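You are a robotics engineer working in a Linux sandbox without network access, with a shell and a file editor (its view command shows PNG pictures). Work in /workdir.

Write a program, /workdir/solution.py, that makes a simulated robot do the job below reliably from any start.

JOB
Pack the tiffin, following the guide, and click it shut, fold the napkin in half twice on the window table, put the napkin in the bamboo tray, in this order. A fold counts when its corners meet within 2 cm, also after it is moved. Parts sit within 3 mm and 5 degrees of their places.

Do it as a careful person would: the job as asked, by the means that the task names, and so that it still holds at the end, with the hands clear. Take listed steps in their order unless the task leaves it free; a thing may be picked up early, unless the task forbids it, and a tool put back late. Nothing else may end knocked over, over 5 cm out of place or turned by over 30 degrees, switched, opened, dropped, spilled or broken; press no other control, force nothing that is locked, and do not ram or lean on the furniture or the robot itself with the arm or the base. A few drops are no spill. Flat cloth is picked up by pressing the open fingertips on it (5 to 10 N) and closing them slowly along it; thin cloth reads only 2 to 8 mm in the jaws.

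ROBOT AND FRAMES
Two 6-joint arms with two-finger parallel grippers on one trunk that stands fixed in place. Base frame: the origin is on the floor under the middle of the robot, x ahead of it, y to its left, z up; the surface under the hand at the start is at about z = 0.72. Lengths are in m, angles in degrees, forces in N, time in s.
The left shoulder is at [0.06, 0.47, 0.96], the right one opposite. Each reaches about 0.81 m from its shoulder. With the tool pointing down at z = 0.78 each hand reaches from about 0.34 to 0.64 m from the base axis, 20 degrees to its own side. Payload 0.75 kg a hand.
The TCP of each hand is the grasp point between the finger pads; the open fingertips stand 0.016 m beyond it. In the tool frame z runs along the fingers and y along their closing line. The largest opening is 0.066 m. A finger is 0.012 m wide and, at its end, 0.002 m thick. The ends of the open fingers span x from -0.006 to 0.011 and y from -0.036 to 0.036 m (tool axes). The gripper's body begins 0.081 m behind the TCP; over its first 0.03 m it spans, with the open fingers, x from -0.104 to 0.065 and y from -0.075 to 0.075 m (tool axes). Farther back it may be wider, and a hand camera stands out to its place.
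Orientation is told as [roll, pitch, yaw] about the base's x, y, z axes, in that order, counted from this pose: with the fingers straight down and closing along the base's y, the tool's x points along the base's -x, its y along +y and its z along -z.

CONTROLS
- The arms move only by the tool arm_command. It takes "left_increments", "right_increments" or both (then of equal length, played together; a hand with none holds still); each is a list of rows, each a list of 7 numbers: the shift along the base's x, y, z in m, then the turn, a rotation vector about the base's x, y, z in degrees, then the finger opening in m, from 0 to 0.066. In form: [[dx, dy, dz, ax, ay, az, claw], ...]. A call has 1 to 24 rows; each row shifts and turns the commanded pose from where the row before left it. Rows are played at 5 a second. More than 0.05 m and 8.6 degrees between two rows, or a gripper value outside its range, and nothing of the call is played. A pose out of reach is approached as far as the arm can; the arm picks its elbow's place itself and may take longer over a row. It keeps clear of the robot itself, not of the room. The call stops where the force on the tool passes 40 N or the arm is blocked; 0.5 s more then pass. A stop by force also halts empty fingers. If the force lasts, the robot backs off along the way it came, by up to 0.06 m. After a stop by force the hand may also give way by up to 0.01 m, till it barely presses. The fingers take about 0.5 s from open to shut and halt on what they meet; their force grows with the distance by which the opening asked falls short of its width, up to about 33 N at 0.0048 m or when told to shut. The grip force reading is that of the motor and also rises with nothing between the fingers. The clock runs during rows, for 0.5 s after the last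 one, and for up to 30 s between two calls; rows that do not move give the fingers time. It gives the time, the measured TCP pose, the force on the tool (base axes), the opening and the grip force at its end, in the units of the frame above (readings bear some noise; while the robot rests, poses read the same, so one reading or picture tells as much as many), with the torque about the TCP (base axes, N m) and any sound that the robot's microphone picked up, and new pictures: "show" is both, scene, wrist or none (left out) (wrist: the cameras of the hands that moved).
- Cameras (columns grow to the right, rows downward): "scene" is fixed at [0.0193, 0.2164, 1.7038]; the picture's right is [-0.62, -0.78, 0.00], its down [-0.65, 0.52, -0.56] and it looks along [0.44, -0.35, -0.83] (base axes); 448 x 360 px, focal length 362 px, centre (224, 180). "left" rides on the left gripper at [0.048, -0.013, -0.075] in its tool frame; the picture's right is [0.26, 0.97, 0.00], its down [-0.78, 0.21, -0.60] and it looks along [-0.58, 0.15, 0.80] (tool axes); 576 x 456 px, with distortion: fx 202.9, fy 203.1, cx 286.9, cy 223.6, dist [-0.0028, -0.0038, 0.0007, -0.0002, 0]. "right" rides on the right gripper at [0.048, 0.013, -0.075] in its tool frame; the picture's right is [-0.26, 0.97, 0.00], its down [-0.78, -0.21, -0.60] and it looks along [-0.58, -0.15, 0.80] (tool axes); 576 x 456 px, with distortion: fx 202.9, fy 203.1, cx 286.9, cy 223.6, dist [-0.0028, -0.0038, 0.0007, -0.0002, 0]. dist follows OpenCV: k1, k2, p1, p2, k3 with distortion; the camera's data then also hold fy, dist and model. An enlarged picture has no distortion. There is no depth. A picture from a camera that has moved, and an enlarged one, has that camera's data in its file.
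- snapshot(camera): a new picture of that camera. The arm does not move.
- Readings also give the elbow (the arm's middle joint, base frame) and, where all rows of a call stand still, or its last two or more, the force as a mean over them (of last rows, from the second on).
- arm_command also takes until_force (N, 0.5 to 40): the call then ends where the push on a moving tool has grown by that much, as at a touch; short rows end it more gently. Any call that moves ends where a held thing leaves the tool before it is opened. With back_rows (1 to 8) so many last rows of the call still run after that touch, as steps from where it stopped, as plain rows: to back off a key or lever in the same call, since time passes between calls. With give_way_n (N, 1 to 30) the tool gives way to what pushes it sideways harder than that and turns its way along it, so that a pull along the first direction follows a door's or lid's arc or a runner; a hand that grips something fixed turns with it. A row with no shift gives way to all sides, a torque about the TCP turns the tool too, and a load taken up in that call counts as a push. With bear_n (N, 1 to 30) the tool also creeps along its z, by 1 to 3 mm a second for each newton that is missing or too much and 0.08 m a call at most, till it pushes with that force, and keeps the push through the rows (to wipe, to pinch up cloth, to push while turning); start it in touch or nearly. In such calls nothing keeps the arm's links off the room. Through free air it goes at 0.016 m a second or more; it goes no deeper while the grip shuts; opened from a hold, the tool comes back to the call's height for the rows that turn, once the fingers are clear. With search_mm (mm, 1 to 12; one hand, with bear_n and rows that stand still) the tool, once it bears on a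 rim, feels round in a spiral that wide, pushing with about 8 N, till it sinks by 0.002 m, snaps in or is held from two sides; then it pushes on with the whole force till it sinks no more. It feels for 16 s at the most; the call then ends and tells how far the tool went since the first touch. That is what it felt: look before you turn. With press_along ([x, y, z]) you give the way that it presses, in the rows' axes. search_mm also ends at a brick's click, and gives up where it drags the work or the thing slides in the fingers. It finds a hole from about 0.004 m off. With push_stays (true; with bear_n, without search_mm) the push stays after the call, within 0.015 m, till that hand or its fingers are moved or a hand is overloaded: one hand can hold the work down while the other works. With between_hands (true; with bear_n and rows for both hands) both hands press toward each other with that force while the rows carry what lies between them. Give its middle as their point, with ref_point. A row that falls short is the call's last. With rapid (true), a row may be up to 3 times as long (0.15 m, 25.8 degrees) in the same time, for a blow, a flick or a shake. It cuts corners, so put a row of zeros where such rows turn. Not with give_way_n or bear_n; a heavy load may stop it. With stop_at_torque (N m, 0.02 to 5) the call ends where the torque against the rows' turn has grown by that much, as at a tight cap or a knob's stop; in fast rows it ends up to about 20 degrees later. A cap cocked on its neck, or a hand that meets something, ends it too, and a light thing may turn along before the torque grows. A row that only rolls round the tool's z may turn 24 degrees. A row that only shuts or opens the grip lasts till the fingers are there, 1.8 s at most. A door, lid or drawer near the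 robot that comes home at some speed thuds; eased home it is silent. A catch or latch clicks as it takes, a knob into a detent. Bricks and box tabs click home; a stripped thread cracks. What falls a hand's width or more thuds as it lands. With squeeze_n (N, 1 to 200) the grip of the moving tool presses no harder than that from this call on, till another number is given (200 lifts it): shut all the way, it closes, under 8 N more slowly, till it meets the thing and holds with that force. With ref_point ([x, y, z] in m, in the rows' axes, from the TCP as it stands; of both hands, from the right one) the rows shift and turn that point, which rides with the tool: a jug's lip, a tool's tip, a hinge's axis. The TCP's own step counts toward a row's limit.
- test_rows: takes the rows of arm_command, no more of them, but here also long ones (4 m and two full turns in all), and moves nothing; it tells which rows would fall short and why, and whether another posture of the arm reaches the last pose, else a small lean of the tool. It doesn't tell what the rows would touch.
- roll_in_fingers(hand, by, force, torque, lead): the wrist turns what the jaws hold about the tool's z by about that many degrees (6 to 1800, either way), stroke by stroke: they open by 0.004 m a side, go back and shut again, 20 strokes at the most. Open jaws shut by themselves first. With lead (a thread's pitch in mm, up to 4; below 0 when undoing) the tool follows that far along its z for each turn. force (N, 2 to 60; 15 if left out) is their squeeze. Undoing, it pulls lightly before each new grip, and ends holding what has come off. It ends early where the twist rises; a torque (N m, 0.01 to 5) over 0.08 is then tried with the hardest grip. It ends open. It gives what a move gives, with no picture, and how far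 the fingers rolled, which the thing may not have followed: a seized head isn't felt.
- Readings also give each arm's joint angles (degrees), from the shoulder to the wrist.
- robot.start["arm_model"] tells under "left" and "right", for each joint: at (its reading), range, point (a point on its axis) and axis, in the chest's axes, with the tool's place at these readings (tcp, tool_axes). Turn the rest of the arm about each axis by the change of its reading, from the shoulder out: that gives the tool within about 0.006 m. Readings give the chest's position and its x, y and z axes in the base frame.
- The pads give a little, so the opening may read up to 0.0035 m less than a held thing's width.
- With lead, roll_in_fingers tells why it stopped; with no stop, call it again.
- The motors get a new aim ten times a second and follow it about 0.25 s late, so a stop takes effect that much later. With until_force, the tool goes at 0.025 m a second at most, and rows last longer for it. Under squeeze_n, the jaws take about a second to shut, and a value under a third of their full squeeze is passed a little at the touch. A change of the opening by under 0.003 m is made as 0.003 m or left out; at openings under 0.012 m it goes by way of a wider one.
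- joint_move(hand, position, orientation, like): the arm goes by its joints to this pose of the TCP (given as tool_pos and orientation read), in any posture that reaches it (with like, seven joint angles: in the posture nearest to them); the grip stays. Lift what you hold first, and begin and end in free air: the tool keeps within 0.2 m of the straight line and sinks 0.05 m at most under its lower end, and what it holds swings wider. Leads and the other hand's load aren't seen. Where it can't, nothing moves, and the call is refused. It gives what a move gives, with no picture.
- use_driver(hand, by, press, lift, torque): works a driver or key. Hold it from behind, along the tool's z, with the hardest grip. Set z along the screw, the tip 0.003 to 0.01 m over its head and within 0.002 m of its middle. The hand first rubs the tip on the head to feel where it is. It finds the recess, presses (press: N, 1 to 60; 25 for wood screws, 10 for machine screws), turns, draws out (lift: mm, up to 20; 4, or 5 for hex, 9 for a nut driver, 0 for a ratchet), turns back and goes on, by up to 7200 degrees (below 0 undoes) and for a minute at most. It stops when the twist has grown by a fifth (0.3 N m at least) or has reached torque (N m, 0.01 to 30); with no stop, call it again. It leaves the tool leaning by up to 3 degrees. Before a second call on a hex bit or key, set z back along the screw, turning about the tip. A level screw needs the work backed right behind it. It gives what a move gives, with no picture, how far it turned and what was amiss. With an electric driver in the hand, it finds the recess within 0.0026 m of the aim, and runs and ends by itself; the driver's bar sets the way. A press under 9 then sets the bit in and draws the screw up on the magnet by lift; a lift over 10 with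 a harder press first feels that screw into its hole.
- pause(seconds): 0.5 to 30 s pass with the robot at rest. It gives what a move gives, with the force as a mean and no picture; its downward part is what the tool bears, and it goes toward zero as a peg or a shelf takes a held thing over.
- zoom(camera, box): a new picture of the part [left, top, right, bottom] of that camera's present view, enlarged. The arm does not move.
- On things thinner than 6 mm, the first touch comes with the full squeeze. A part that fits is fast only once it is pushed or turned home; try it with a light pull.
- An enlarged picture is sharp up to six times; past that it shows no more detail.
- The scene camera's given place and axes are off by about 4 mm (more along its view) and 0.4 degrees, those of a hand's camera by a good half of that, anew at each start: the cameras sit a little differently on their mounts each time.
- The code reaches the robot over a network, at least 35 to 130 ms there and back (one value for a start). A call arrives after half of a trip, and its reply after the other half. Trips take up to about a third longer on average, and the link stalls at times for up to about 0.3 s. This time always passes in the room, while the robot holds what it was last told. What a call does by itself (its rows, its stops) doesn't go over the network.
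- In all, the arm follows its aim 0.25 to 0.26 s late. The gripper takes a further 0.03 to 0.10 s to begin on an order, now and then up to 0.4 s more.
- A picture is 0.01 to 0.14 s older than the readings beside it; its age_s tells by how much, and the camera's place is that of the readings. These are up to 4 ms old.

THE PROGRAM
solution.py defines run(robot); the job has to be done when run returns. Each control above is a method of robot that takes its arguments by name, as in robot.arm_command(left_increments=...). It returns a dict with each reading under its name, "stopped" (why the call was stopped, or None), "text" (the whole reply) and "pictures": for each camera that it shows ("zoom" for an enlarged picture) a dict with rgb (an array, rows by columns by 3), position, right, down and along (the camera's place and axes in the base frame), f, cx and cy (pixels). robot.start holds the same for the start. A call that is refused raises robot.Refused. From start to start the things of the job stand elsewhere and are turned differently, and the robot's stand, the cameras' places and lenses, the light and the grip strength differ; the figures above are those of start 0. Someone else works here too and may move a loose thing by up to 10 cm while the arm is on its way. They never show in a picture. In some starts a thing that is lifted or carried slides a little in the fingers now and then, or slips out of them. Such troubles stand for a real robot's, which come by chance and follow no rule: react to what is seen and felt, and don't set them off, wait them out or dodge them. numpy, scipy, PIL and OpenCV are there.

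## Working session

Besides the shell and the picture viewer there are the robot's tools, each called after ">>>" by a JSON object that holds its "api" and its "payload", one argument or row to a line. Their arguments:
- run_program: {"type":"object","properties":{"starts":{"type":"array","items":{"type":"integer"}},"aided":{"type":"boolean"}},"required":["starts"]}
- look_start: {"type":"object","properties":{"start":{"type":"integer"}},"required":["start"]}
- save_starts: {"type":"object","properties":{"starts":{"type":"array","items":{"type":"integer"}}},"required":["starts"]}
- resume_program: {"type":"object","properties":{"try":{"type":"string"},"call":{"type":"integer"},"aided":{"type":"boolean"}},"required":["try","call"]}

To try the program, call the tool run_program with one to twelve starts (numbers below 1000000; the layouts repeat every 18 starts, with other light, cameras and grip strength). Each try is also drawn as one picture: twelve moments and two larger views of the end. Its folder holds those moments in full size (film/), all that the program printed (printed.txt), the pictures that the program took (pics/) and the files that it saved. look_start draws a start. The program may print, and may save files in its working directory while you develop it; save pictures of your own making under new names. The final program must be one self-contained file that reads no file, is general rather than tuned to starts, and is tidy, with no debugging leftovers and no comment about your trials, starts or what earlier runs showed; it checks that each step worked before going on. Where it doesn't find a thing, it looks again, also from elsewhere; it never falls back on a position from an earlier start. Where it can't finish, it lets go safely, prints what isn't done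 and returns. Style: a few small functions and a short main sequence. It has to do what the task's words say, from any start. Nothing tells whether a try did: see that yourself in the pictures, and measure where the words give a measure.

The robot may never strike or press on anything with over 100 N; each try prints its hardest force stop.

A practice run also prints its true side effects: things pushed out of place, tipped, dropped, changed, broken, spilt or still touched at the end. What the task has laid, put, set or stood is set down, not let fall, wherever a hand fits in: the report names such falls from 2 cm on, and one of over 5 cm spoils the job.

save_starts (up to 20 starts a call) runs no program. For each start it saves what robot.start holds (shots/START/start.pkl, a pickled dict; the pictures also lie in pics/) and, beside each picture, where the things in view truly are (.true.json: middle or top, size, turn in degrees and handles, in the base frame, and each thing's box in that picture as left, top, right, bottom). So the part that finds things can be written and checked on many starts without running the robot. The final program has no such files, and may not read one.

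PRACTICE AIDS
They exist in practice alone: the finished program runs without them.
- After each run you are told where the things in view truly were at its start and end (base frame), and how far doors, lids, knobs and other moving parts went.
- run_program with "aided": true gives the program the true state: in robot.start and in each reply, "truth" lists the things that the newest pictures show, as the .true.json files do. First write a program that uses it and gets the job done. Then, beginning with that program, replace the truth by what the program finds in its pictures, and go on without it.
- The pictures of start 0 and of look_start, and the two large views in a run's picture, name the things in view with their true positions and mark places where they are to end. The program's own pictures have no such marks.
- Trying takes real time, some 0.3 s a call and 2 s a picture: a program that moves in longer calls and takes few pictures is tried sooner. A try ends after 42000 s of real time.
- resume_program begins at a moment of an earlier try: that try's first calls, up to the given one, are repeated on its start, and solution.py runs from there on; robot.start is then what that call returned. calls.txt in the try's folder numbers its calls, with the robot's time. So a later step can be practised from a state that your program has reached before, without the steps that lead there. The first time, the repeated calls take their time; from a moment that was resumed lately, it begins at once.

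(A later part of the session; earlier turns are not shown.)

```bash
cd /workdir && cat t_common.py t_naph.py t16.py && cat src/20_arm.py
```

```text
import pickle, os
np.set_printoptions(suppress=True,precision=3,linewidth=200)
NAME={'laddoo sweet':'laddoo','roti roll':'roti','red tiffin tin':'red tin','green tiffin tin':'green tin','yellow rice tin':'yellow tin','tiffin lid':'lid','bamboo tray':'tray'}
D=np.radians
class Dev:
    def __init__(s,robot,state=None):
        s.robot=robot; s.T=[]; s.log=[]
        if hasattr(robot,'arm_command'):
            inner=robot.arm_command
            def logged(**o):
                r=inner(**o); odd=[l for l in r['text'].split('\n') if l.strip() and not l.startswith(('left_','right_','chest','t:','heard: snap','left joints allow','right joints allow','stops so far'))]
                if odd: print('  !! t=%.1f'%r['t'],[l[:110] for l in odd])
                return r
            robot.arm_command=logged
        if state:
            st=pickle.load(open(state,'rb')); now=robot.start; robot.start=dict(now,arm_model=st['model']); s.T=st['T']; s.board=st['board']
        s.R,s.L=Arm(robot,'right'),Arm(robot,'left'); s.note(robot.start)
        if state: s.R.offsets,s.R.mount=st['R']; s.L.offsets,s.L.mount=st['L']; s.R.opening=st.get('opening',OPEN)
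    def note(s,r):
        new=r.get('truth',[]); s.T=[o for o in s.T if o['name'] not in [n['name'] for n in new]]+new
    def look(s,arm=None,tag=''):
        arm=arm or s.R; r=s.robot.snapshot(camera=arm.side); s.note(r); s.log.append(dict(tag=tag,side=arm.side,q=arm.q.copy(),width=arm.width,pic=r['pictures'][arm.side],truth=r.get('truth'))); return View(r['pictures'][arm.side],arm)
    def scene(s,P=None,half=0.1):
        if P is None: r=s.robot.snapshot(camera='scene')
        else:
            s.sv=v=View(s.robot.snapshot(camera='scene')['pictures']['scene']) if not hasattr(s,'sv') else s.sv; u=v.project(np.array(P)); h=half*v.f/np.linalg.norm(v.pos-P)
            r=s.robot.zoom(camera='scene',box=[max(0,u[0]-h*1.25),max(0,u[1]-h),min(448,u[0]+h*1.25),min(360,u[1]+h)])
        s.note(r); return r
    def true(s,name): return [o for o in s.T if name in (NAME.get(o['name']),o['name']) and o['name']!='tray']
    def show(s,name): print('   truth',name,[(o['centre'],o.get('yaw'),o.get('tilt')) for o in s.true(name)])
    def thing(s,o):
        tb=s.true('blue board')[0]; k=NAME[o['name']]
        p=on_board(s.board,(at(o['centre'],0)-at(tb['centre'],0))@turn(D(tb['yaw']+90)*UP)); p[2]=o['foot_top_z'][0]+SHAPES[k].height
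        return Thing(k,p,D(o['yaw']+90))
    def calib(s):
        R=s.R; b=find_board(View(s.robot.start['pictures']['scene'])); V=[]
        for dx,dy,z,yaw,lean,w in [(0.02,0.17,0.98,0,-15,.066),(0.02,-0.12,0.98,0,-15,.04),(-0.03,-0.12,0.92,-70,0,.066),(-0.03,-0.02,0.92,-100,0,.04),(-0.05,0.05,0.92,80,0,.066),(0.02,0.2,0.9,20,0,.04)]:
            R.opening=w; R.move(at(b[:2]+[dx,dy],z),hand_pose(D(yaw),D(lean),D(yaw))); V.append(s.look(tag='survey'))
        s.board,n,e=calibrate(V,b); s.V=V; print('calib',n,round(e,2))
    def st(s,tag='',arm=None):
        A=arm or s.R; r=A.reply; print(tag,'pos',(A.pos*1e3).round(1),'tilt',np.degrees(A.rot[:2,2]).round(1),'F',A.force,'w',A.width,'gf',r[A.side+'_grip_force'],r['stopped'],[l for l in r['text'].split('\n') if not l.startswith(('left','right','chest','t:'))])
    def save(s):
        pickle.dump(dict(model=s.robot.start['arm_model'],T=s.T,board=s.board if hasattr(s,'board') else None,R=(s.R.offsets,s.R.mount),L=(s.L.offsets,s.L.mount),log=s.log,opening=s.R.opening),open('state.pkl','wb'))
def corners(d):
    return np.array(d.true('napkin')[0]['own_corners'])
def nap(d,tag=''):
    if not d.true('napkin'): return
    o=d.true('napkin')[0]; print('   nap',tag,(np.array(o['own_corners'])*1e3).round().astype(int).tolist(),o['top_z'],o['lies_open'])
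def calibL(d):
    L,R=d.L,d.R; V=list(d.V)
    for x,y,z,yaw in [(0.36,0.0,0.9,-90),(0.36,0.04,0.92,40)]:
        R.move(*R.reaching(np.array([x,y,z]),hand_pose(D(yaw)))); V.append(d.look(R,tag='right'))
    R.move(np.array([.3,-.42,.95]),hand_pose(0))
    for x,y,z,yaw,lean,w in [(0.36,0.02,0.96,-90,0,.066),(0.45,0.06,0.9,-120,0,.04),(0.33,-0.06,0.92,-50,15,.066),(0.33,0.08,0.95,0,0,.04),(0.38,0.12,0.86,70,0,.066)]:
        L.opening=w; L.move(np.array([x,y,z]),hand_pose(D(yaw),D(lean),D(yaw))); V.append(d.look(L,tag='left'))
    d.board,n,e=calibrate(V,d.board); print('calibL',n,round(e,2))
def mine(d,p):
    tb=d.true('blue board')[0]; p=np.array(p,float)
    return on_board(d.board,(p-at(tb['centre'],0))@turn(D(tb['yaw']+90)*UP))

def P(x,y,z): return np.array([x,y,z],float)
X,Y=P(1,0,0),P(0,1,0)
def shot(d,tag,pic=True):
    if pic: d.scene(P(.38,-.05,.75),.25)
    nap(d,tag); print('     L',(d.L.tip*1e3).round(),d.L.width,'R',(d.R.tip*1e3).round(),d.R.width,d.L.reply['stopped'] or d.R.reply['stopped'] or '')
def hook(d):
    def look(arm):
        v=d.look(arm); nap(d); return v
    globals()['look']=look
DRY=bool(os.environ.get('DRY'))
def napkin_hooks(d):
    L,R=d.L,d.R; d.n=0; m=lambda v:str((np.array(v)*1e3).round().astype(int).tolist()).replace(' ',''); d.stage=1; p=lambda *a:print(*a,end=' ')
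    def pic(tag,q=P(.39,-.05,.76),h=.2):
        r=d.scene(q,h); cv2.imwrite('z_%02d_%s.png'%(d.n,tag),r['pictures']['zoom']['rgb'][...,::-1]); d.n+=1
    def dbg(tag,*a):
        if DRY and os.environ.get('V') and tag in('shut','hang','down','edge'): print(tag,*['%s %s q%s z%s'%(A.side[0],m(A.tip),np.degrees(A.q).round().astype(int),A.rot[:,2].round(2)) for A in (L,R)])
        if DRY or tag in('above',): return
        if tag=='survey': return p('box',m(a[0].middle[:2]),m(a[0].sides),round(np.degrees(a[0].angle)))
        if tag=='slid': return p('rest',m(a[0][:2]))
        if tag=='hover': return p('hov',m([v[:2] for v in a[0].values()]))
        if tag=='edge': return p('edge',m(a[2].axes@a[0]),m(a[2].axes@a[1]))
        if tag=='see':
            d.look(L,a[0]); d.look(R,a[0]); c=np.array([mine(d,k) for k in corners(d)]); y=unit(at(R.rot[:,1],0))
            return a[0]=='down' or p(a[0],m(np.abs((c-R.tip)@y)))
        if tag=='closed': return p('up%.0f'%(a[0]*1e3))
        if tag=='pressed': return p(''.join('%s%+.0f'%(A.side[0],v*1e3) for A,v in a[0].items()))
        if tag=='shut': return p('w',*['%.1f'%(A.width*1e3) for A in a[0]])
        if tag=='lifted':
            for A in a[0]: d.look(A,tag)
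            return p('w',*['%.1f'%(A.width*1e3) for A in a[0]])
        pic(tag,at(R.tip,.75) if d.stage>1 else P(.39,0,.75),.16)
        c=corners(d); B=np.array([heading(a[0]),heading(a[0]+np.pi/2),UP]); k=[2] if tag=='hang' else [0,1]
        if d.stage==1: p(tag,m([(B@(c[1]-c[2]))[k],(B@(c[0]-c[3]))[k]]))
        else: p(tag,m((np.array([[-.5,.5,.5,-.5],[-.5,-.5,.5,.5],[.5,-.5,.5,-.5]])@c@B.T)[:,k].T))
        if tag=='left': print('MAX%d %d'%(d.stage,round(1e3*max(np.linalg.norm(u-q) for u in c for q in c if d.stage>1 or np.linalg.norm(u-q)<.1))),'t=%.0f'%max(R.reply['t'],L.reply['t'])); d.stage+=1
    globals().update(DEBUG=dbg,nap=lambda *a:None)
    if DRY:
        y=float(os.environ.get('YAW',0)); bx=lambda p,s,a:Box(p,np.array(s),a,turn(a*UP).T[:2]); d.boxes=[bx(P(*eval(os.environ.get('AT','.4,.07')),.72),(.26,.26),y),bx(FIRST_END-.058*heading(FIRST_WAY),(.13,.26),FIRST_WAY+y/3),bx(P(.37,.025,.72),(.13,.13),0.)]
        class Fake:
            def __init__(s,*a): pass
            def box(s,n): return d.boxes[0]
            def recentre(s,b): d.boxes=[k for k in d.boxes if k is not b]; return b.middle
        globals().update(Cloth=Fake,stripes=lambda *a:0)
def park(A): A.move(*A.reaching(P(.33,np.sign(A.shoulder[1])*.3,.95),hand_pose(np.sign(A.shoulder[1])*.5)))
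def napkin_steps(d,steps):
    L,R=d.L,d.R; edge=d.board[0]-.22; napkin_hooks(d); d.stage=steps[0]; tray=d.thing(d.true('bamboo tray')[0]); reds=(1,-1)
    if 1 in steps:
        box,view=survey(L,P(edge+.2,.1,TABLE_Z)); print('ph',[round(1e3*stripes(view,box.middle,a,.1)) for a in box.axes],end=' ')
        for _ in range(3):
            if line_ends(L,R,box): break
            mid=P(max(.39,edge+.16),.08,TABLE_Z); slide_napkin(L,box.middle,mid-box.middle); box,_=survey(L,mid)
        first_fold(L,R,box,reds[0]); park(L)
    if 2 in steps:
        box,_=survey(R,FIRST_END-.06*heading(FIRST_WAY),FIRST_WAY); second_fold(L,R,box,-reds[1]); park(L)
    if 3 in steps:
        box,_=survey(R,P(.37,.02,TABLE_Z)); put_napkin(R,box,tray)
        if not DRY: print('in tray',((corners(d).mean(0)-d.true('bamboo tray')[0]['centre'])*1e3).round())
def run(robot):
    d=Dev(robot); L,R=d.L,d.R; hook(d)
    try:
        L.move(P(.3,.3,.95)); d.calib(); b=d.board.copy(); calibL(d); napkin_steps(d,(1,2))
    except Trouble as e:
        print("TROUBLE",e)
        if DRY: print(np.degrees(R.q),R.pos,np.degrees(L.q),L.pos); raise
    finally: d.save()

# ---------------------------------------------------------------- arms

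class Arm:
    """One arm. Poses are true ones: the readings corrected by the calibrated joint offsets."""
    JOINTS = [0, 1, 3, 4, 5, 6]
    FRICTION = np.radians([0.27, 0.60, 0.42, 0.12, 0.18, 0.22])   # command lead that starts a joint

    def __init__(self, robot, side):
        self.robot, self.side = robot, side
        model, chest = robot.start["arm_model"][side], np.array(robot.start["chest position"])
        self.zero = np.radians(model["at"])[self.JOINTS]
        self.limits = np.radians(model["range"])[self.JOINTS]
        self.points = np.array(model["point"])[self.JOINTS] + chest
        self.axes = unit(np.array(model["axis"])[self.JOINTS])
        self.tcp = np.array(model["tcp"]) + chest
        self.tool = Rotation.from_matrix(np.transpose(model["tool_axes"])).as_matrix()
        self.shoulder = self.points[1]
        self.offsets, self.mount, self.lead = np.zeros(6), np.zeros(6), np.zeros(6)
        self.opening = OPEN
        self.read(robot.start)

    def forward(self, q):
        """Tool position, orientation and Jacobian at joint angles q."""
        rot, shift, axes, points = np.eye(3), np.zeros(3), [], []
        for axis, point, step in zip(self.axes, self.points, turn(self.axes * (q - self.zero)[:, None])):
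            axes.append(rot @ axis)
            points.append(rot @ point + shift)
            shift, rot = rot @ (point - step @ point) + shift, rot @ step
        pos = rot @ self.tcp + shift
        return pos, rot @ self.tool, np.hstack([np.cross(axes, pos - points), axes]).T

    def inverse(self, pos, rot, q):
        for _ in range(30):
            p, r, jac = self.forward(q)
            error = np.r_[pos - p, turn_between(r, rot)]
            if np.abs(error).max() < 2e-5:
                return q
            step = np.linalg.solve(jac.T @ jac + 1e-5 * np.eye(6), jac.T @ error)
            q = q + step / max(1.0, np.abs(step).max() / 0.4)
        return None

    def read(self, reply):
        self.reply = reply
        rot = Rotation.from_euler("xyz", reply[f"{self.side}_orientation"], degrees=True).as_matrix()
        q = np.radians(reply[f"{self.side}_joint angles"])[self.JOINTS]
        pos, model_rot, jac = self.forward(q)
        error = np.r_[reply[f"{self.side}_tool_pos"] - pos, turn_between(model_rot, rot @ DOWN_POSE)]
        weight = np.array([1, 1, 1, 0.1, 0.1, 0.1])
        self.q = q + np.linalg.lstsq(np.vstack([jac * weight[:, None], 0.1 * np.eye(6)]),
                                     np.r_[error * weight, np.zeros(6)], rcond=None)[0]
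        self.width, self.squeeze = reply[f"{self.side}_width"], reply[f"{self.side}_grip_force"]
        self.force = np.array(reply[f"{self.side}_ft_force"])

    @property
    def pos(self):
        return self.forward(self.q + self.offsets)[0]

    @property
    def rot(self):
        return self.forward(self.q + self.offsets)[1]

    @property
    def tip(self):
        """The middle between the fingertips."""
        return self.pos + self.rot @ TIP

    def trace(self, poses, q=None):
        """Joint readings along a list of poses, or None if the arm cannot follow them."""
        path = [(self.q if q is None else q) + self.offsets]
        for pos, rot in poses:
            path.append(self.inverse(pos, rot, path[-1]))
            if path[-1] is None or (np.abs(path[-1] - self.offsets - self.limits.T) < 0.005).any():
                return None
        return np.array(path[1:]) - self.offsets

    def line(self, pos, rot, step=0.03):
        """Poses on the straight way from here to a pose; the wrist rolls the way that its range allows."""
        p, r = self.pos, self.rot
        goal = self.posture(pos, rot)
        roll = 0.0 if goal is None else (goal - self.q - self.offsets)[5] * (self.axes[5] @ self.tool[:, 2])
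        spin = turn_between(r @ turn(roll * UP), rot)
        angle = np.linalg.norm(spin + roll * r[:, 2]) if abs(roll) < 0.3 else np.linalg.norm(spin) + abs(roll)
        count = int(max(np.linalg.norm(pos - p) / step, angle / np.radians(7))) + 1
        return [(p + (pos - p) * k, turn(spin * k) @ r @ turn(roll * k * UP)) for k in np.arange(1, count + 1) / count]

    def posture(self, pos, rot, margin=0.03):
        """The joint angles, elbow up and wrist bent, that reach a pose with this much to spare; or None."""
        q = np.array([0.0, 0.3, 1.5, 0.0, 1.2, 0.0])
        q[0] = self.axes[0, 2] * bearing(pos - 0.2 * rot[:, 2] - self.shoulder)
        _, near, jac = self.forward(q)
        q[5] = turn_between(near, rot) @ jac[3:, 5]
        q = self.inverse(pos, rot, q)
        if q is None:
            return None
        q[5] = wrap(q[5])
        inside = (np.abs(q - self.offsets - self.limits.mean(1)) < np.ptp(self.limits, axis=1) / 2 - margin).all()
        return q if inside and q[4] > 0.15 else None

    def reaching(self, tip, rot, toward=None):
        """The pose with the fingertips at tip, leant from rot toward a bearing no more than the reach asks."""
        toward = bearing(tip - self.shoulder) if toward is None else toward
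        for lean in np.arange(0, 1.0, 0.04):
            pose = tip_pose(tip, leaning(lean, toward) @ rot)
            q = self.posture(*pose, margin=0.1)
            if q is not None and q[2] > 0.7:
                return pose
        return tip_pose(tip, rot)

    def rows(self, path):
        """Increments along a joint path, each joint led by its friction; and the last aim."""
        last, rows = self.q, []
        pos, rot, _ = self.forward(last + self.lead)
        for q in path:
            self.lead = np.clip(self.lead + 8 * (q - last), -self.FRICTION, self.FRICTION)
            p, r, _ = self.forward(q + self.lead)
            shift, spin = limited(p - pos, 0.049), limited(turn_between(rot, r), 0.148)
            rows.append([*shift, *np.degrees(spin), self.opening])
            last, pos, rot = q, pos + shift, turn(spin) @ rot
        return rows, last + self.lead

    def follow(self, poses, **options):
        return follow({self: poses}, **options)

    def move(self, pos, rot=None, step=0.03, within=None, **options):
        """Go straight to a pose; with `within`, correct until the TCP is that near."""
        rot = self.rot if rot is None else rot
        self.follow(self.line(pos, rot, step), **options)
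        for _ in range(6 if within else 0):
            if np.linalg.norm(self.pos - pos) < within:
                break
            self.follow(self.line(pos, rot, step))
        return self.reply

    def grip(self, opening, rows=1, **options):
        """Take the fingers to an opening in so many rows."""
        start, self.opening = min(self.width, OPEN), opening
        return play({self: [[0] * 6 + [w] for w in np.linspace(start, opening, rows + 1)[1:]]}, **options)


def play(rows, **options):
    """Play the rows of one arm, or of both at once; "short" tells after which row an arm fell short."""
    arms = list(rows)
    for first in range(0, len(rows[arms[0]]), 24):
        increments = {f"{arm.side}_increments": rows[arm][first:first + 24] for arm in arms}
        reply = arms[0].robot.arm_command(**increments, **options)
        short = re.search(r"out of reach.*?row (\d+)", reply["text"])
        reply["short"] = short and first + int(short[1])
        if reply["stopped"] or short:
            break
    for arm in arms:
        arm.read(reply)
    return reply


def follow(poses, **options):
    """Take one arm, or both in step, through closely spaced poses."""
    plans = {}
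    for arm, way in poses.items():
        path = arm.trace(way)
        if path is None:
            raise Mishap(f"the {arm.side} arm cannot reach {np.round(way[-1][0], 3)}")
        plans[arm] = arm.rows(path)
    reply = play({arm: rows for arm, (rows, _) in plans.items()}, **options)
    for arm, (_, aim) in plans.items():
        arm.lead = np.clip(aim - arm.q, -1.3 * arm.FRICTION, 1.3 * arm.FRICTION) * (not reply["stopped"] and not reply["short"])
    if reply["stopped"]:
        raise Mishap(reply["stopped"])
    if reply["short"] and reply["short"] < len(way):
        return follow({arm: way[reply["short"]:] for arm, way in poses.items()}, **options)
    return reply


def sweep(ways, step=0.02):
    """Take one arm, or both in step, through poses that may lie far apart."""
    last, poses = [(arm.pos, arm.rot) for arm in ways], {arm: [] for arm in ways}
    for goals in zip(*ways.values()):
        legs = [(pos, rot, goal[0] - pos, turn_between(rot, goal[1])) for (pos, rot), goal in zip(last, goals)]
        count = 1 + int(max(max(np.linalg.norm(shift) / step, np.linalg.norm(spin) / 0.11) for *_, shift, spin in legs))
        for arm, (pos, rot, shift, spin) in zip(ways, legs):
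            poses[arm] += [(pos + shift * k, turn(spin * k) @ rot) for k in np.arange(1, count + 1) / count]
        last = goals
    return follow(poses)


def settle(goals, within=0.002):
    """Bring one hand, or both, to rest at poses."""
    for _ in range(5):
        sweep({arm: [goal] for arm, goal in goals.items()})
        if all(np.linalg.norm(arm.pos - pos) < within for arm, (pos, _) in goals.items()):
            break
```

>>> {"api": "resume_program", "payload": {
  "try": "067_start4",
  "call": 73,
  "aided": true
}}

```text
start 4: the program ran to its end; ended at 206 s after 62 calls; force stops 0; side effects: none; picture: runs/072_start4/film.png
truly, at the start (base frame, m): yellow rice tin middle [0.528, -0.429, 0.752], turned -90.0 degrees; roti roll middle [0.309, -0.409, 0.739], turned 97.0 degrees; roti roll middle [0.431, -0.532, 0.739], turned -172.0 degrees; roti roll middle [0.412, -0.43, 0.739], turned 0.0 degrees; laddoo sweet middle [0.498, -0.219, 0.747], turned -90.0 degrees; laddoo sweet middle [0.498, -0.294, 0.747], turned -90.0 degrees; laddoo sweet middle [0.593, -0.217, 0.747], turned 163.0 degrees; laddoo sweet middle [0.593, -0.297, 0.747], turned -177.0 degrees; red tiffin tin middle [0.333, -0.567, 0.752], turned -90.0 degrees; green tiffin tin middle [0.419, -0.693, 0.755], turned -90.0 degrees; tiffin lid middle [0.518, -0.579, 0.744], turned -90.0 degrees; napkin middle [0.361, 0.124, 0.72], its own corners [[0.215, 0.247, 0.721], [0.236, -0.013, 0.721], [0.498, 0.005, 0.721], [0.477, 0.264, 0.722]], 100% lying open; window table top [0.605, -0.45, 0.72], turned -90.0 degrees; tray top [0.364, -0.257, 0.733], turned -90.0 degrees; bamboo tray middle [0.364, -0.257, 0.739], turned -90.0 degrees; blue board middle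 [0.433, -0.455, 0.724], turned -90.0 degrees
truly, at the end (base frame, m): yellow rice tin middle [0.528, -0.429, 0.752], turned -90.0 degrees; roti roll middle [0.309, -0.409, 0.739], turned 97.0 degrees; roti roll middle [0.431, -0.532, 0.739], turned -172.0 degrees; roti roll middle [0.412, -0.43, 0.739], turned 0.0 degrees; laddoo sweet middle [0.498, -0.219, 0.747], turned -90.0 degrees; laddoo sweet middle [0.498, -0.294, 0.747], turned -90.0 degrees; laddoo sweet middle [0.593, -0.217, 0.747], turned 163.0 degrees; laddoo sweet middle [0.593, -0.297, 0.747], turned -177.0 degrees; red tiffin tin middle [0.333, -0.567, 0.752], turned -90.0 degrees; green tiffin tin middle [0.419, -0.693, 0.755], turned -90.0 degrees; tiffin lid middle [0.518, -0.579, 0.744], turned -90.0 degrees; napkin middle [0.362, 0.039, 0.723], its own corners [[0.36, 0.134, 0.728], [0.367, 0.114, 0.721], [0.405, 0.112, 0.721], [0.382, 0.133, 0.721]], 32% lying open; window table top [0.605, -0.45, 0.72], turned -90.0 degrees; tray top [0.364, -0.257, 0.733], turned -90.0 degrees; bamboo tray middle [0.364, -0.257, 0.739], turned -90.0 degrees; blue board middle [0.433, -0.455, 0.724], turned -90.0 degrees
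pressed [1] edge [-8] hump [16,12,9,19] in [16,12,9,19] clamp [16,15,14,21] w 0.0085 0.0022

lean 0 hang [[16,25,-4]] down [[8,-2,30],[11,32,2]] MAX 45 0.0085 0.0022 [5, 0]
lean 0 hang [[13,9,1]] down [[24,14,9],[5,24,9]] MAX 51 0.0085 0.0022 [4, 0]
lean -0.2 hang [[14,21,-2]] down [[25,15,4],[4,26,7]] MAX 51 0.0085 0.0022 [4, -10]left [[25,15,4],[4,26,7]] MAX 51
```

View /workdir/runs/072_start4/m.png

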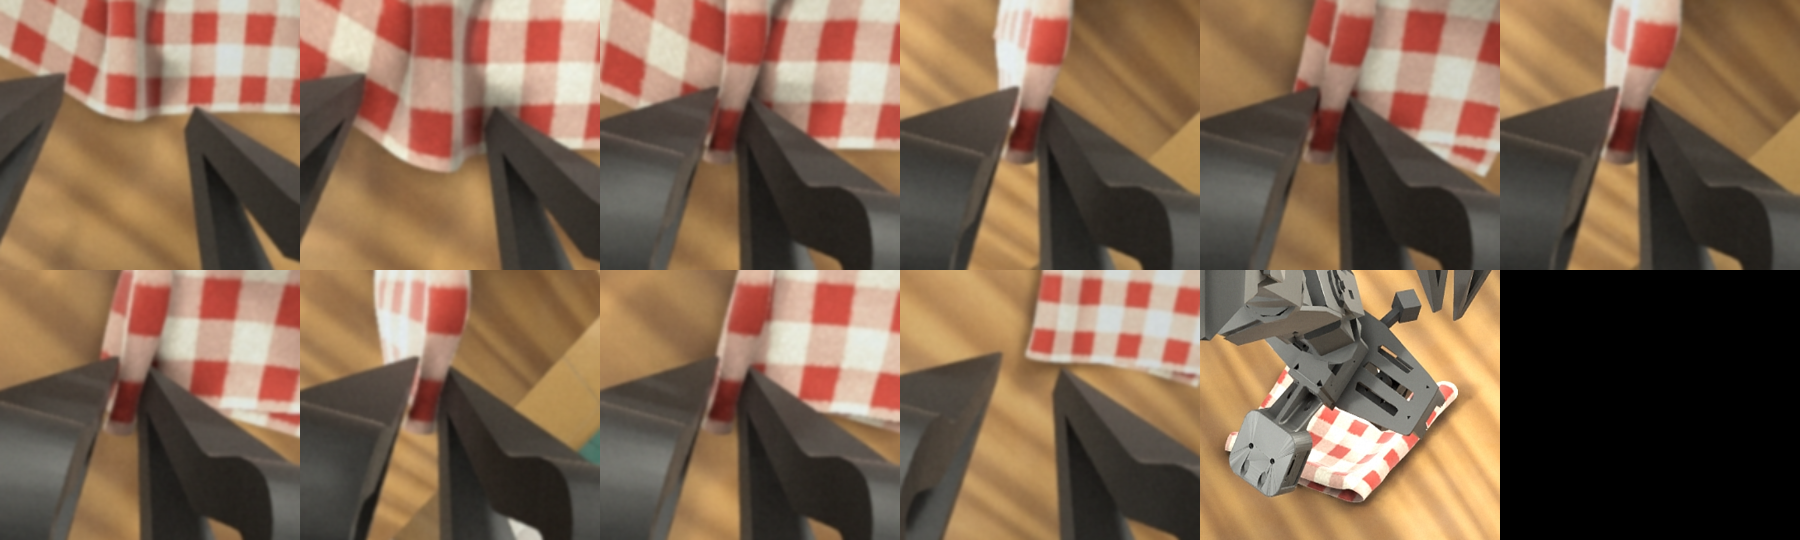

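```bash
cd /workdir && ls old runs | tr '\n' ' '
```

```text
old: 70_napkin_A.py 70_napkin_A2.py 70_napkin_B.py 70_napkin_B2.py 70_napkin_B3.py 70_napkin_B4.py 70_napkin_C0.py  runs: 002_start14 003_start0 004_start12 005_start12 006_start3 007_start2 008_start14 008_start22 008_start26 008_start27 008_start35 009_start3 010_start3 011_start0 012_start14 013_start14 014_start14 015_start14 016_start14 017_start0 018_start0 019_start0 020_start0 021_start0 022_start0 023_start0 024_start0 025_start0 025_start14 025_start2 025_start3 026_start0 027_start14 028_start14 028_start5 029_start10 029_start14 029_start3 029_start5 030_start10 030_start3 030_start5 031_start5 032_start10 032_start14 032_start3 032_start5 033_start10 033_start14 033_start3 033_start5 034_start10 034_start14 034_start3 034_start5 035_start3 036_start3 037_start3 038_start10 038_start14 038_start3 038_start5 039_start10 039_start14 039_start3 039_start5 040_start0 040_start12 040_start3 040_start5 040_start7 040_start8 041_start3 041_start5 041_start7 041_start8 042_start10 042_start13 042_start3 042_start5 042_start6 042_start7 043_start7 044_start7 045_start7 046_start10 046_start16 046_start17 046_start2 046_start3 046_start5 046_start6 046_start7 047_start7 048_start7 049_start7 050_start7 051_start7 052_start7 053_start7 054_start0 054_start21 054_start22 054_start24 054_start25 054_start26 054_start29 054_start34 055_start16 055_start2 055_start3 055_start5 056_start15 056_start16 056_start2 056_start9 057_start20 057_start21 057_start33 057_start9 058_start20 058_start21 058_start33 058_start9 059_start12 059_start14 059_start17 059_start2 059_start3 059_start4 060_start3 061_start3 062_start3 063_start3 063_start4 064_start12 064_start3 064_start4 065_start3 066_start3 067_start12 067_start3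 067_start4 068_start4 069_start4 070_start4 071_start4 072_start4 
```

```bash
cd /workdir
cat > t29.py <<'EOF'
CASES={4:(P(.387,.030,TABLE_Z),-149),3:(P(.385,.037,TABLE_Z),-149),12:(P(.388,.038,TABLE_Z),-148)}
VAR=[(4,.052,.022,.005),(4,.052,.022,0)]
def run(robot):
    k=int(open('/workdir/k.txt').read()); DRY or open('/workdir/k.txt','w').write(str(k+1)); S,W0,W1,RISE=VAR[k%len(VAR)]; print(VAR[k%len(VAR)],end=' '); RL,LL=.4,.27
    d=Dev(robot,'/workdir/data/s67_%d.pkl'%S); L,R=d.L,d.R; m=lambda v:str((np.array(v)*1e3).round().astype(int).tolist()).replace(' ',''); globals().update(DEBUG=lambda t,*a:print(t,m(list(a[0].values())),end=' ') if t=='pressed' else None)
    if DRY: globals().update(stripes=lambda *a:0); Cloth.recentre=lambda s,b:b.middle; R.move(*R.reaching(P(.38,0,.94),hand_pose(1.5))); L.move(P(.33,.3,.96),hand_pose(.5))
    an=D(CASES[S][1]); box=Box(CASES[S][0],np.array([.13,.26]),an,turn(an*UP).T[:2]); (inward,across),back=box.axes,box.angle+np.pi; red=across; ims=[]; c0=None
    def meas(tag,way,k):
        if DRY: return print(tag,np.degrees([L.q,R.q]).round().astype(int).tolist())
        v=d.look(L); c=corners(d); B=np.array([heading(way),heading(way+np.pi/2),UP]); ims.append(cv2.resize(v.rgb[110:290,200:400,::-1].clip(0,255).astype(np.uint8),None,fx=1.3,fy=1.3))
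        if k: print(tag,m((np.array([[-.5,.5,.5,-.5],[-.5,-.5,.5,.5],[.5,-.5,.5,-.5]])@c@B.T)[:,k].T),end=' ')
        elif c0 is not None: print(tag,m((c-c0)@across*[1,-1,-1,1]),end=' ')
        if len(k)==2: print('MAX',round(1e3*max(np.linalg.norm(u-q) for u in c for q in c)),end=' ')
        return c
    R.opening=L.opening=.066
    poses={R:R.reaching(box.middle+.038*inward,hand_pose(box.angle,RL,back),back),L:L.reaching(box.middle-.043*inward,hand_pose(back,LL,box.angle),back+np.pi/2+np.pi)}
    press_astride(hover(poses,box,red),red); c0=meas('',0,[]); DRY or print('reg',m([(c0[0]-c0[3])@across,(c0[1]-c0[2])@across]),end=' ')
    here={A:(A.pos,A.rot) for A in poses}
    stroke(poses,np.linspace(.066,W0,5)[1:]); lift_off(poses,.008)
    for A in poses: A.opening=.066
    play({A:[[0]*6+[.066]]*2 for A in poses}); play({A:[[0]*6+[.066]]*7 for A in poses},**PRESS); print('moved',m([(A.pos-here[A][0])@across for A in poses]),end=' '); meas('span',0,[])
    stroke(poses,np.linspace(.066,W1,11)[1:]); meas('hump',0,[])
    if RISE:
        lift_off(poses,RISE)
        for A in poses: A.opening=0
        play({A:[[0]*7]*2 for A in poses})
    else: stroke(poses,[0,0,0])
    meas('clamp',0,[]); print('w',L.width,R.width,end=' ')
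    half=at(L.tip-R.tip,0)*.5; ahead=box.angle+np.pi/2; start=at((L.tip+R.tip)/2,TABLE_Z); run_=.14
    H={L:(half,poses[L][1]),R:(-half,poses[R][1])}
    settle(carry(H,ahead,[(start+.03*UP,0)]),.003); cur=start; meas('up',0,[])
    for way,end in ((ahead,P(.42,-.02,TABLE_Z)),(ahead+np.pi,P(.36,.08,TABLE_Z)),(ahead,P(.42,-.02,TABLE_Z))):
        print('\nway',round(np.degrees(way)),end=' '); begin=end-run_*heading(way)
        carry(H,ahead,[(cur+(begin-cur)*k+.145*UP,0) for k in (0,.5,1,1,1,1)]); meas('hang',way,[2])
        pl=[(end+w*heading(way)+z*UP,0) for w,z in ((.02-run_,.105),(-.1,.082),(-.04,.028),(0,.012))]
        settle(carry(H,ahead,pl,.012),.004); meas('down',way,[0,1]); print([round(np.degrees(np.arcsin(A.rot[:,2]@heading(way)))) for A in (L,R)],end=''); cur=end
    let_go([L,R],way); meas('left',way,[0,1])
    if not DRY:
        ims+=[ims[0]*0]*2; cv2.imwrite('m.png',np.vstack([np.hstack(ims[:6]),np.hstack(ims[6:12])]))
    d.save()
EOF
echo 0 > k.txt; cat t_common.py t29.py > t.py; ./build.sh t.py; DRY=1 python3 dry.py 4 2>&1 | tail -20
```

```text
(4, 0.052, 0.022, 0.005) pressed [0,0]  [[43, 59, 56, 15, 70, 66], [64, 46, 86, -25, 32, -131]]
moved [1,1] span [[43, 58, 56, 15, 71, 66], [64, 44, 86, -25, 33, -132]]
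hump [[43, 58, 56, 15, 71, 66], [64, 44, 86, -25, 33, -132]]
clamp [[43, 57, 56, 15, 72, 66], [64, 43, 86, -24, 34, -133]]
w 0.002 0.002 up [[44, 57, 56, 15, 72, 67], [64, 43, 86, -24, 34, -132]]

way -59 hang [[41, 31, 80, 15, 74, 64], [71, 41, 67, -19, 57, -135]]
down [[44, 63, 49, 21, 61, 61], [57, 42, 94, -25, 26, -137]]
[13, 0]
way 121 hang [[44, 53, 43, 21, 69, 64], [54, 25, 94, -15, 41, -150]]
down [[41, 48, 77, 16, 60, 61], [69, 51, 74, -24, 39, -129]]
[0, 0]
way -59 hang [[41, 31, 80, 15, 74, 64], [71, 41, 65, -19, 57, -135]]
down [[44, 63, 48, 21, 61, 61], [57, 42, 94, -25, 26, -137]]
[13, 0]left [[43, 59, 42, 19, 72, 64], [55, 28, 100, -19, 32, -145]]
dry ok 61.4 31
```

>>> {"api": "resume_program", "payload": {
  "try": "067_start4",
  "call": 73,
  "aided": true
}}

```text
start 4: the program ran to its end; ended at 235 s after 95 calls; force stops 0; side effects: none; picture: runs/073_start4/film.png
truly, at the start (base frame, m): yellow rice tin middle [0.528, -0.429, 0.752], turned -90.0 degrees; roti roll middle [0.309, -0.409, 0.739], turned 97.0 degrees; roti roll middle [0.431, -0.532, 0.739], turned -172.0 degrees; roti roll middle [0.412, -0.43, 0.739], turned 0.0 degrees; laddoo sweet middle [0.498, -0.219, 0.747], turned -90.0 degrees; laddoo sweet middle [0.498, -0.294, 0.747], turned -90.0 degrees; laddoo sweet middle [0.593, -0.217, 0.747], turned 163.0 degrees; laddoo sweet middle [0.593, -0.297, 0.747], turned -177.0 degrees; red tiffin tin middle [0.333, -0.567, 0.752], turned -90.0 degrees; green tiffin tin middle [0.419, -0.693, 0.755], turned -90.0 degrees; tiffin lid middle [0.518, -0.579, 0.744], turned -90.0 degrees; napkin middle [0.361, 0.124, 0.72], its own corners [[0.215, 0.247, 0.721], [0.236, -0.013, 0.721], [0.498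, 0.005, 0.721], [0.477, 0.264, 0.722]], 100% lying open; window table top [0.605, -0.45, 0.72], turned -90.0 degrees; tray top [0.364, -0.257, 0.733], turned -90.0 degrees; bamboo tray middle [0.364, -0.257, 0.739], turned -90.0 degrees; blue board middle [0.433, -0.455, 0.724], turned -90.0 degrees
truly, at the end (base frame, m): yellow rice tin middle [0.528, -0.429, 0.752], turned -90.0 degrees; roti roll middle [0.309, -0.409, 0.739], turned 97.0 degrees; roti roll middle [0.431, -0.532, 0.739], turned -172.0 degrees; roti roll middle [0.412, -0.43, 0.739], turned 0.0 degrees; laddoo sweet middle [0.498, -0.219, 0.747], turned -90.0 degrees; laddoo sweet middle [0.498, -0.294, 0.747], turned -90.0 degrees; laddoo sweet middle [0.593, -0.217, 0.747], turned 163.0 degrees; laddoo sweet middle [0.593, -0.297, 0.747], turned -177.0 degrees; red tiffin tin middle [0.333, -0.567, 0.752], turned -90.0 degrees; green tiffin tin middle [0.419, -0.693, 0.755], turned -90.0 degrees; tiffin lid middle [0.518, -0.579, 0.744], turned -90.0 degrees; napkin middle [0.397, -0.004, 0.724], its own corners [[0.388, 0.088, 0.721], [0.425, 0.071, 0.722], [0.435, 0.074, 0.722], [0.387, 0.085, 0.734]], 29% lying open; window table top [0.605, -0.45, 0.72], turned -90.0 degrees; tray top [0.364, -0.257, 0.733], turned -90.0 degrees; bamboo tray middle [0.364, -0.257, 0.739], turned -90.0 degrees; blue board middle [0.433, -0.455, 0.724], turned -90.0 degrees
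(4, 0.052, 0.022, 0.005) pressed [1,-4] pressed [5] pressed [2] reg [-3,-2] moved [2,-6] span [4,17,19,4] hump [27,32,33,27] clamp [22,49,50,19] w 0.0026 0.0026 up [34,59,60,32] 
way -59 hang [[14,3,0]] down [[33,1,1],[26,4,5]] MAX 46 [11, 0]
way 121 hang [[19,1,-1]] down [[-38,-1,-3],[-34,-4,-7]] MAX 58 [0, 0]
way -59 hang [[11,6,-2]] down [[33,2,1],[31,3,7]] MAX 52 [11, 0]left [[34,2,0],[29,4,6]] MAX 51
```

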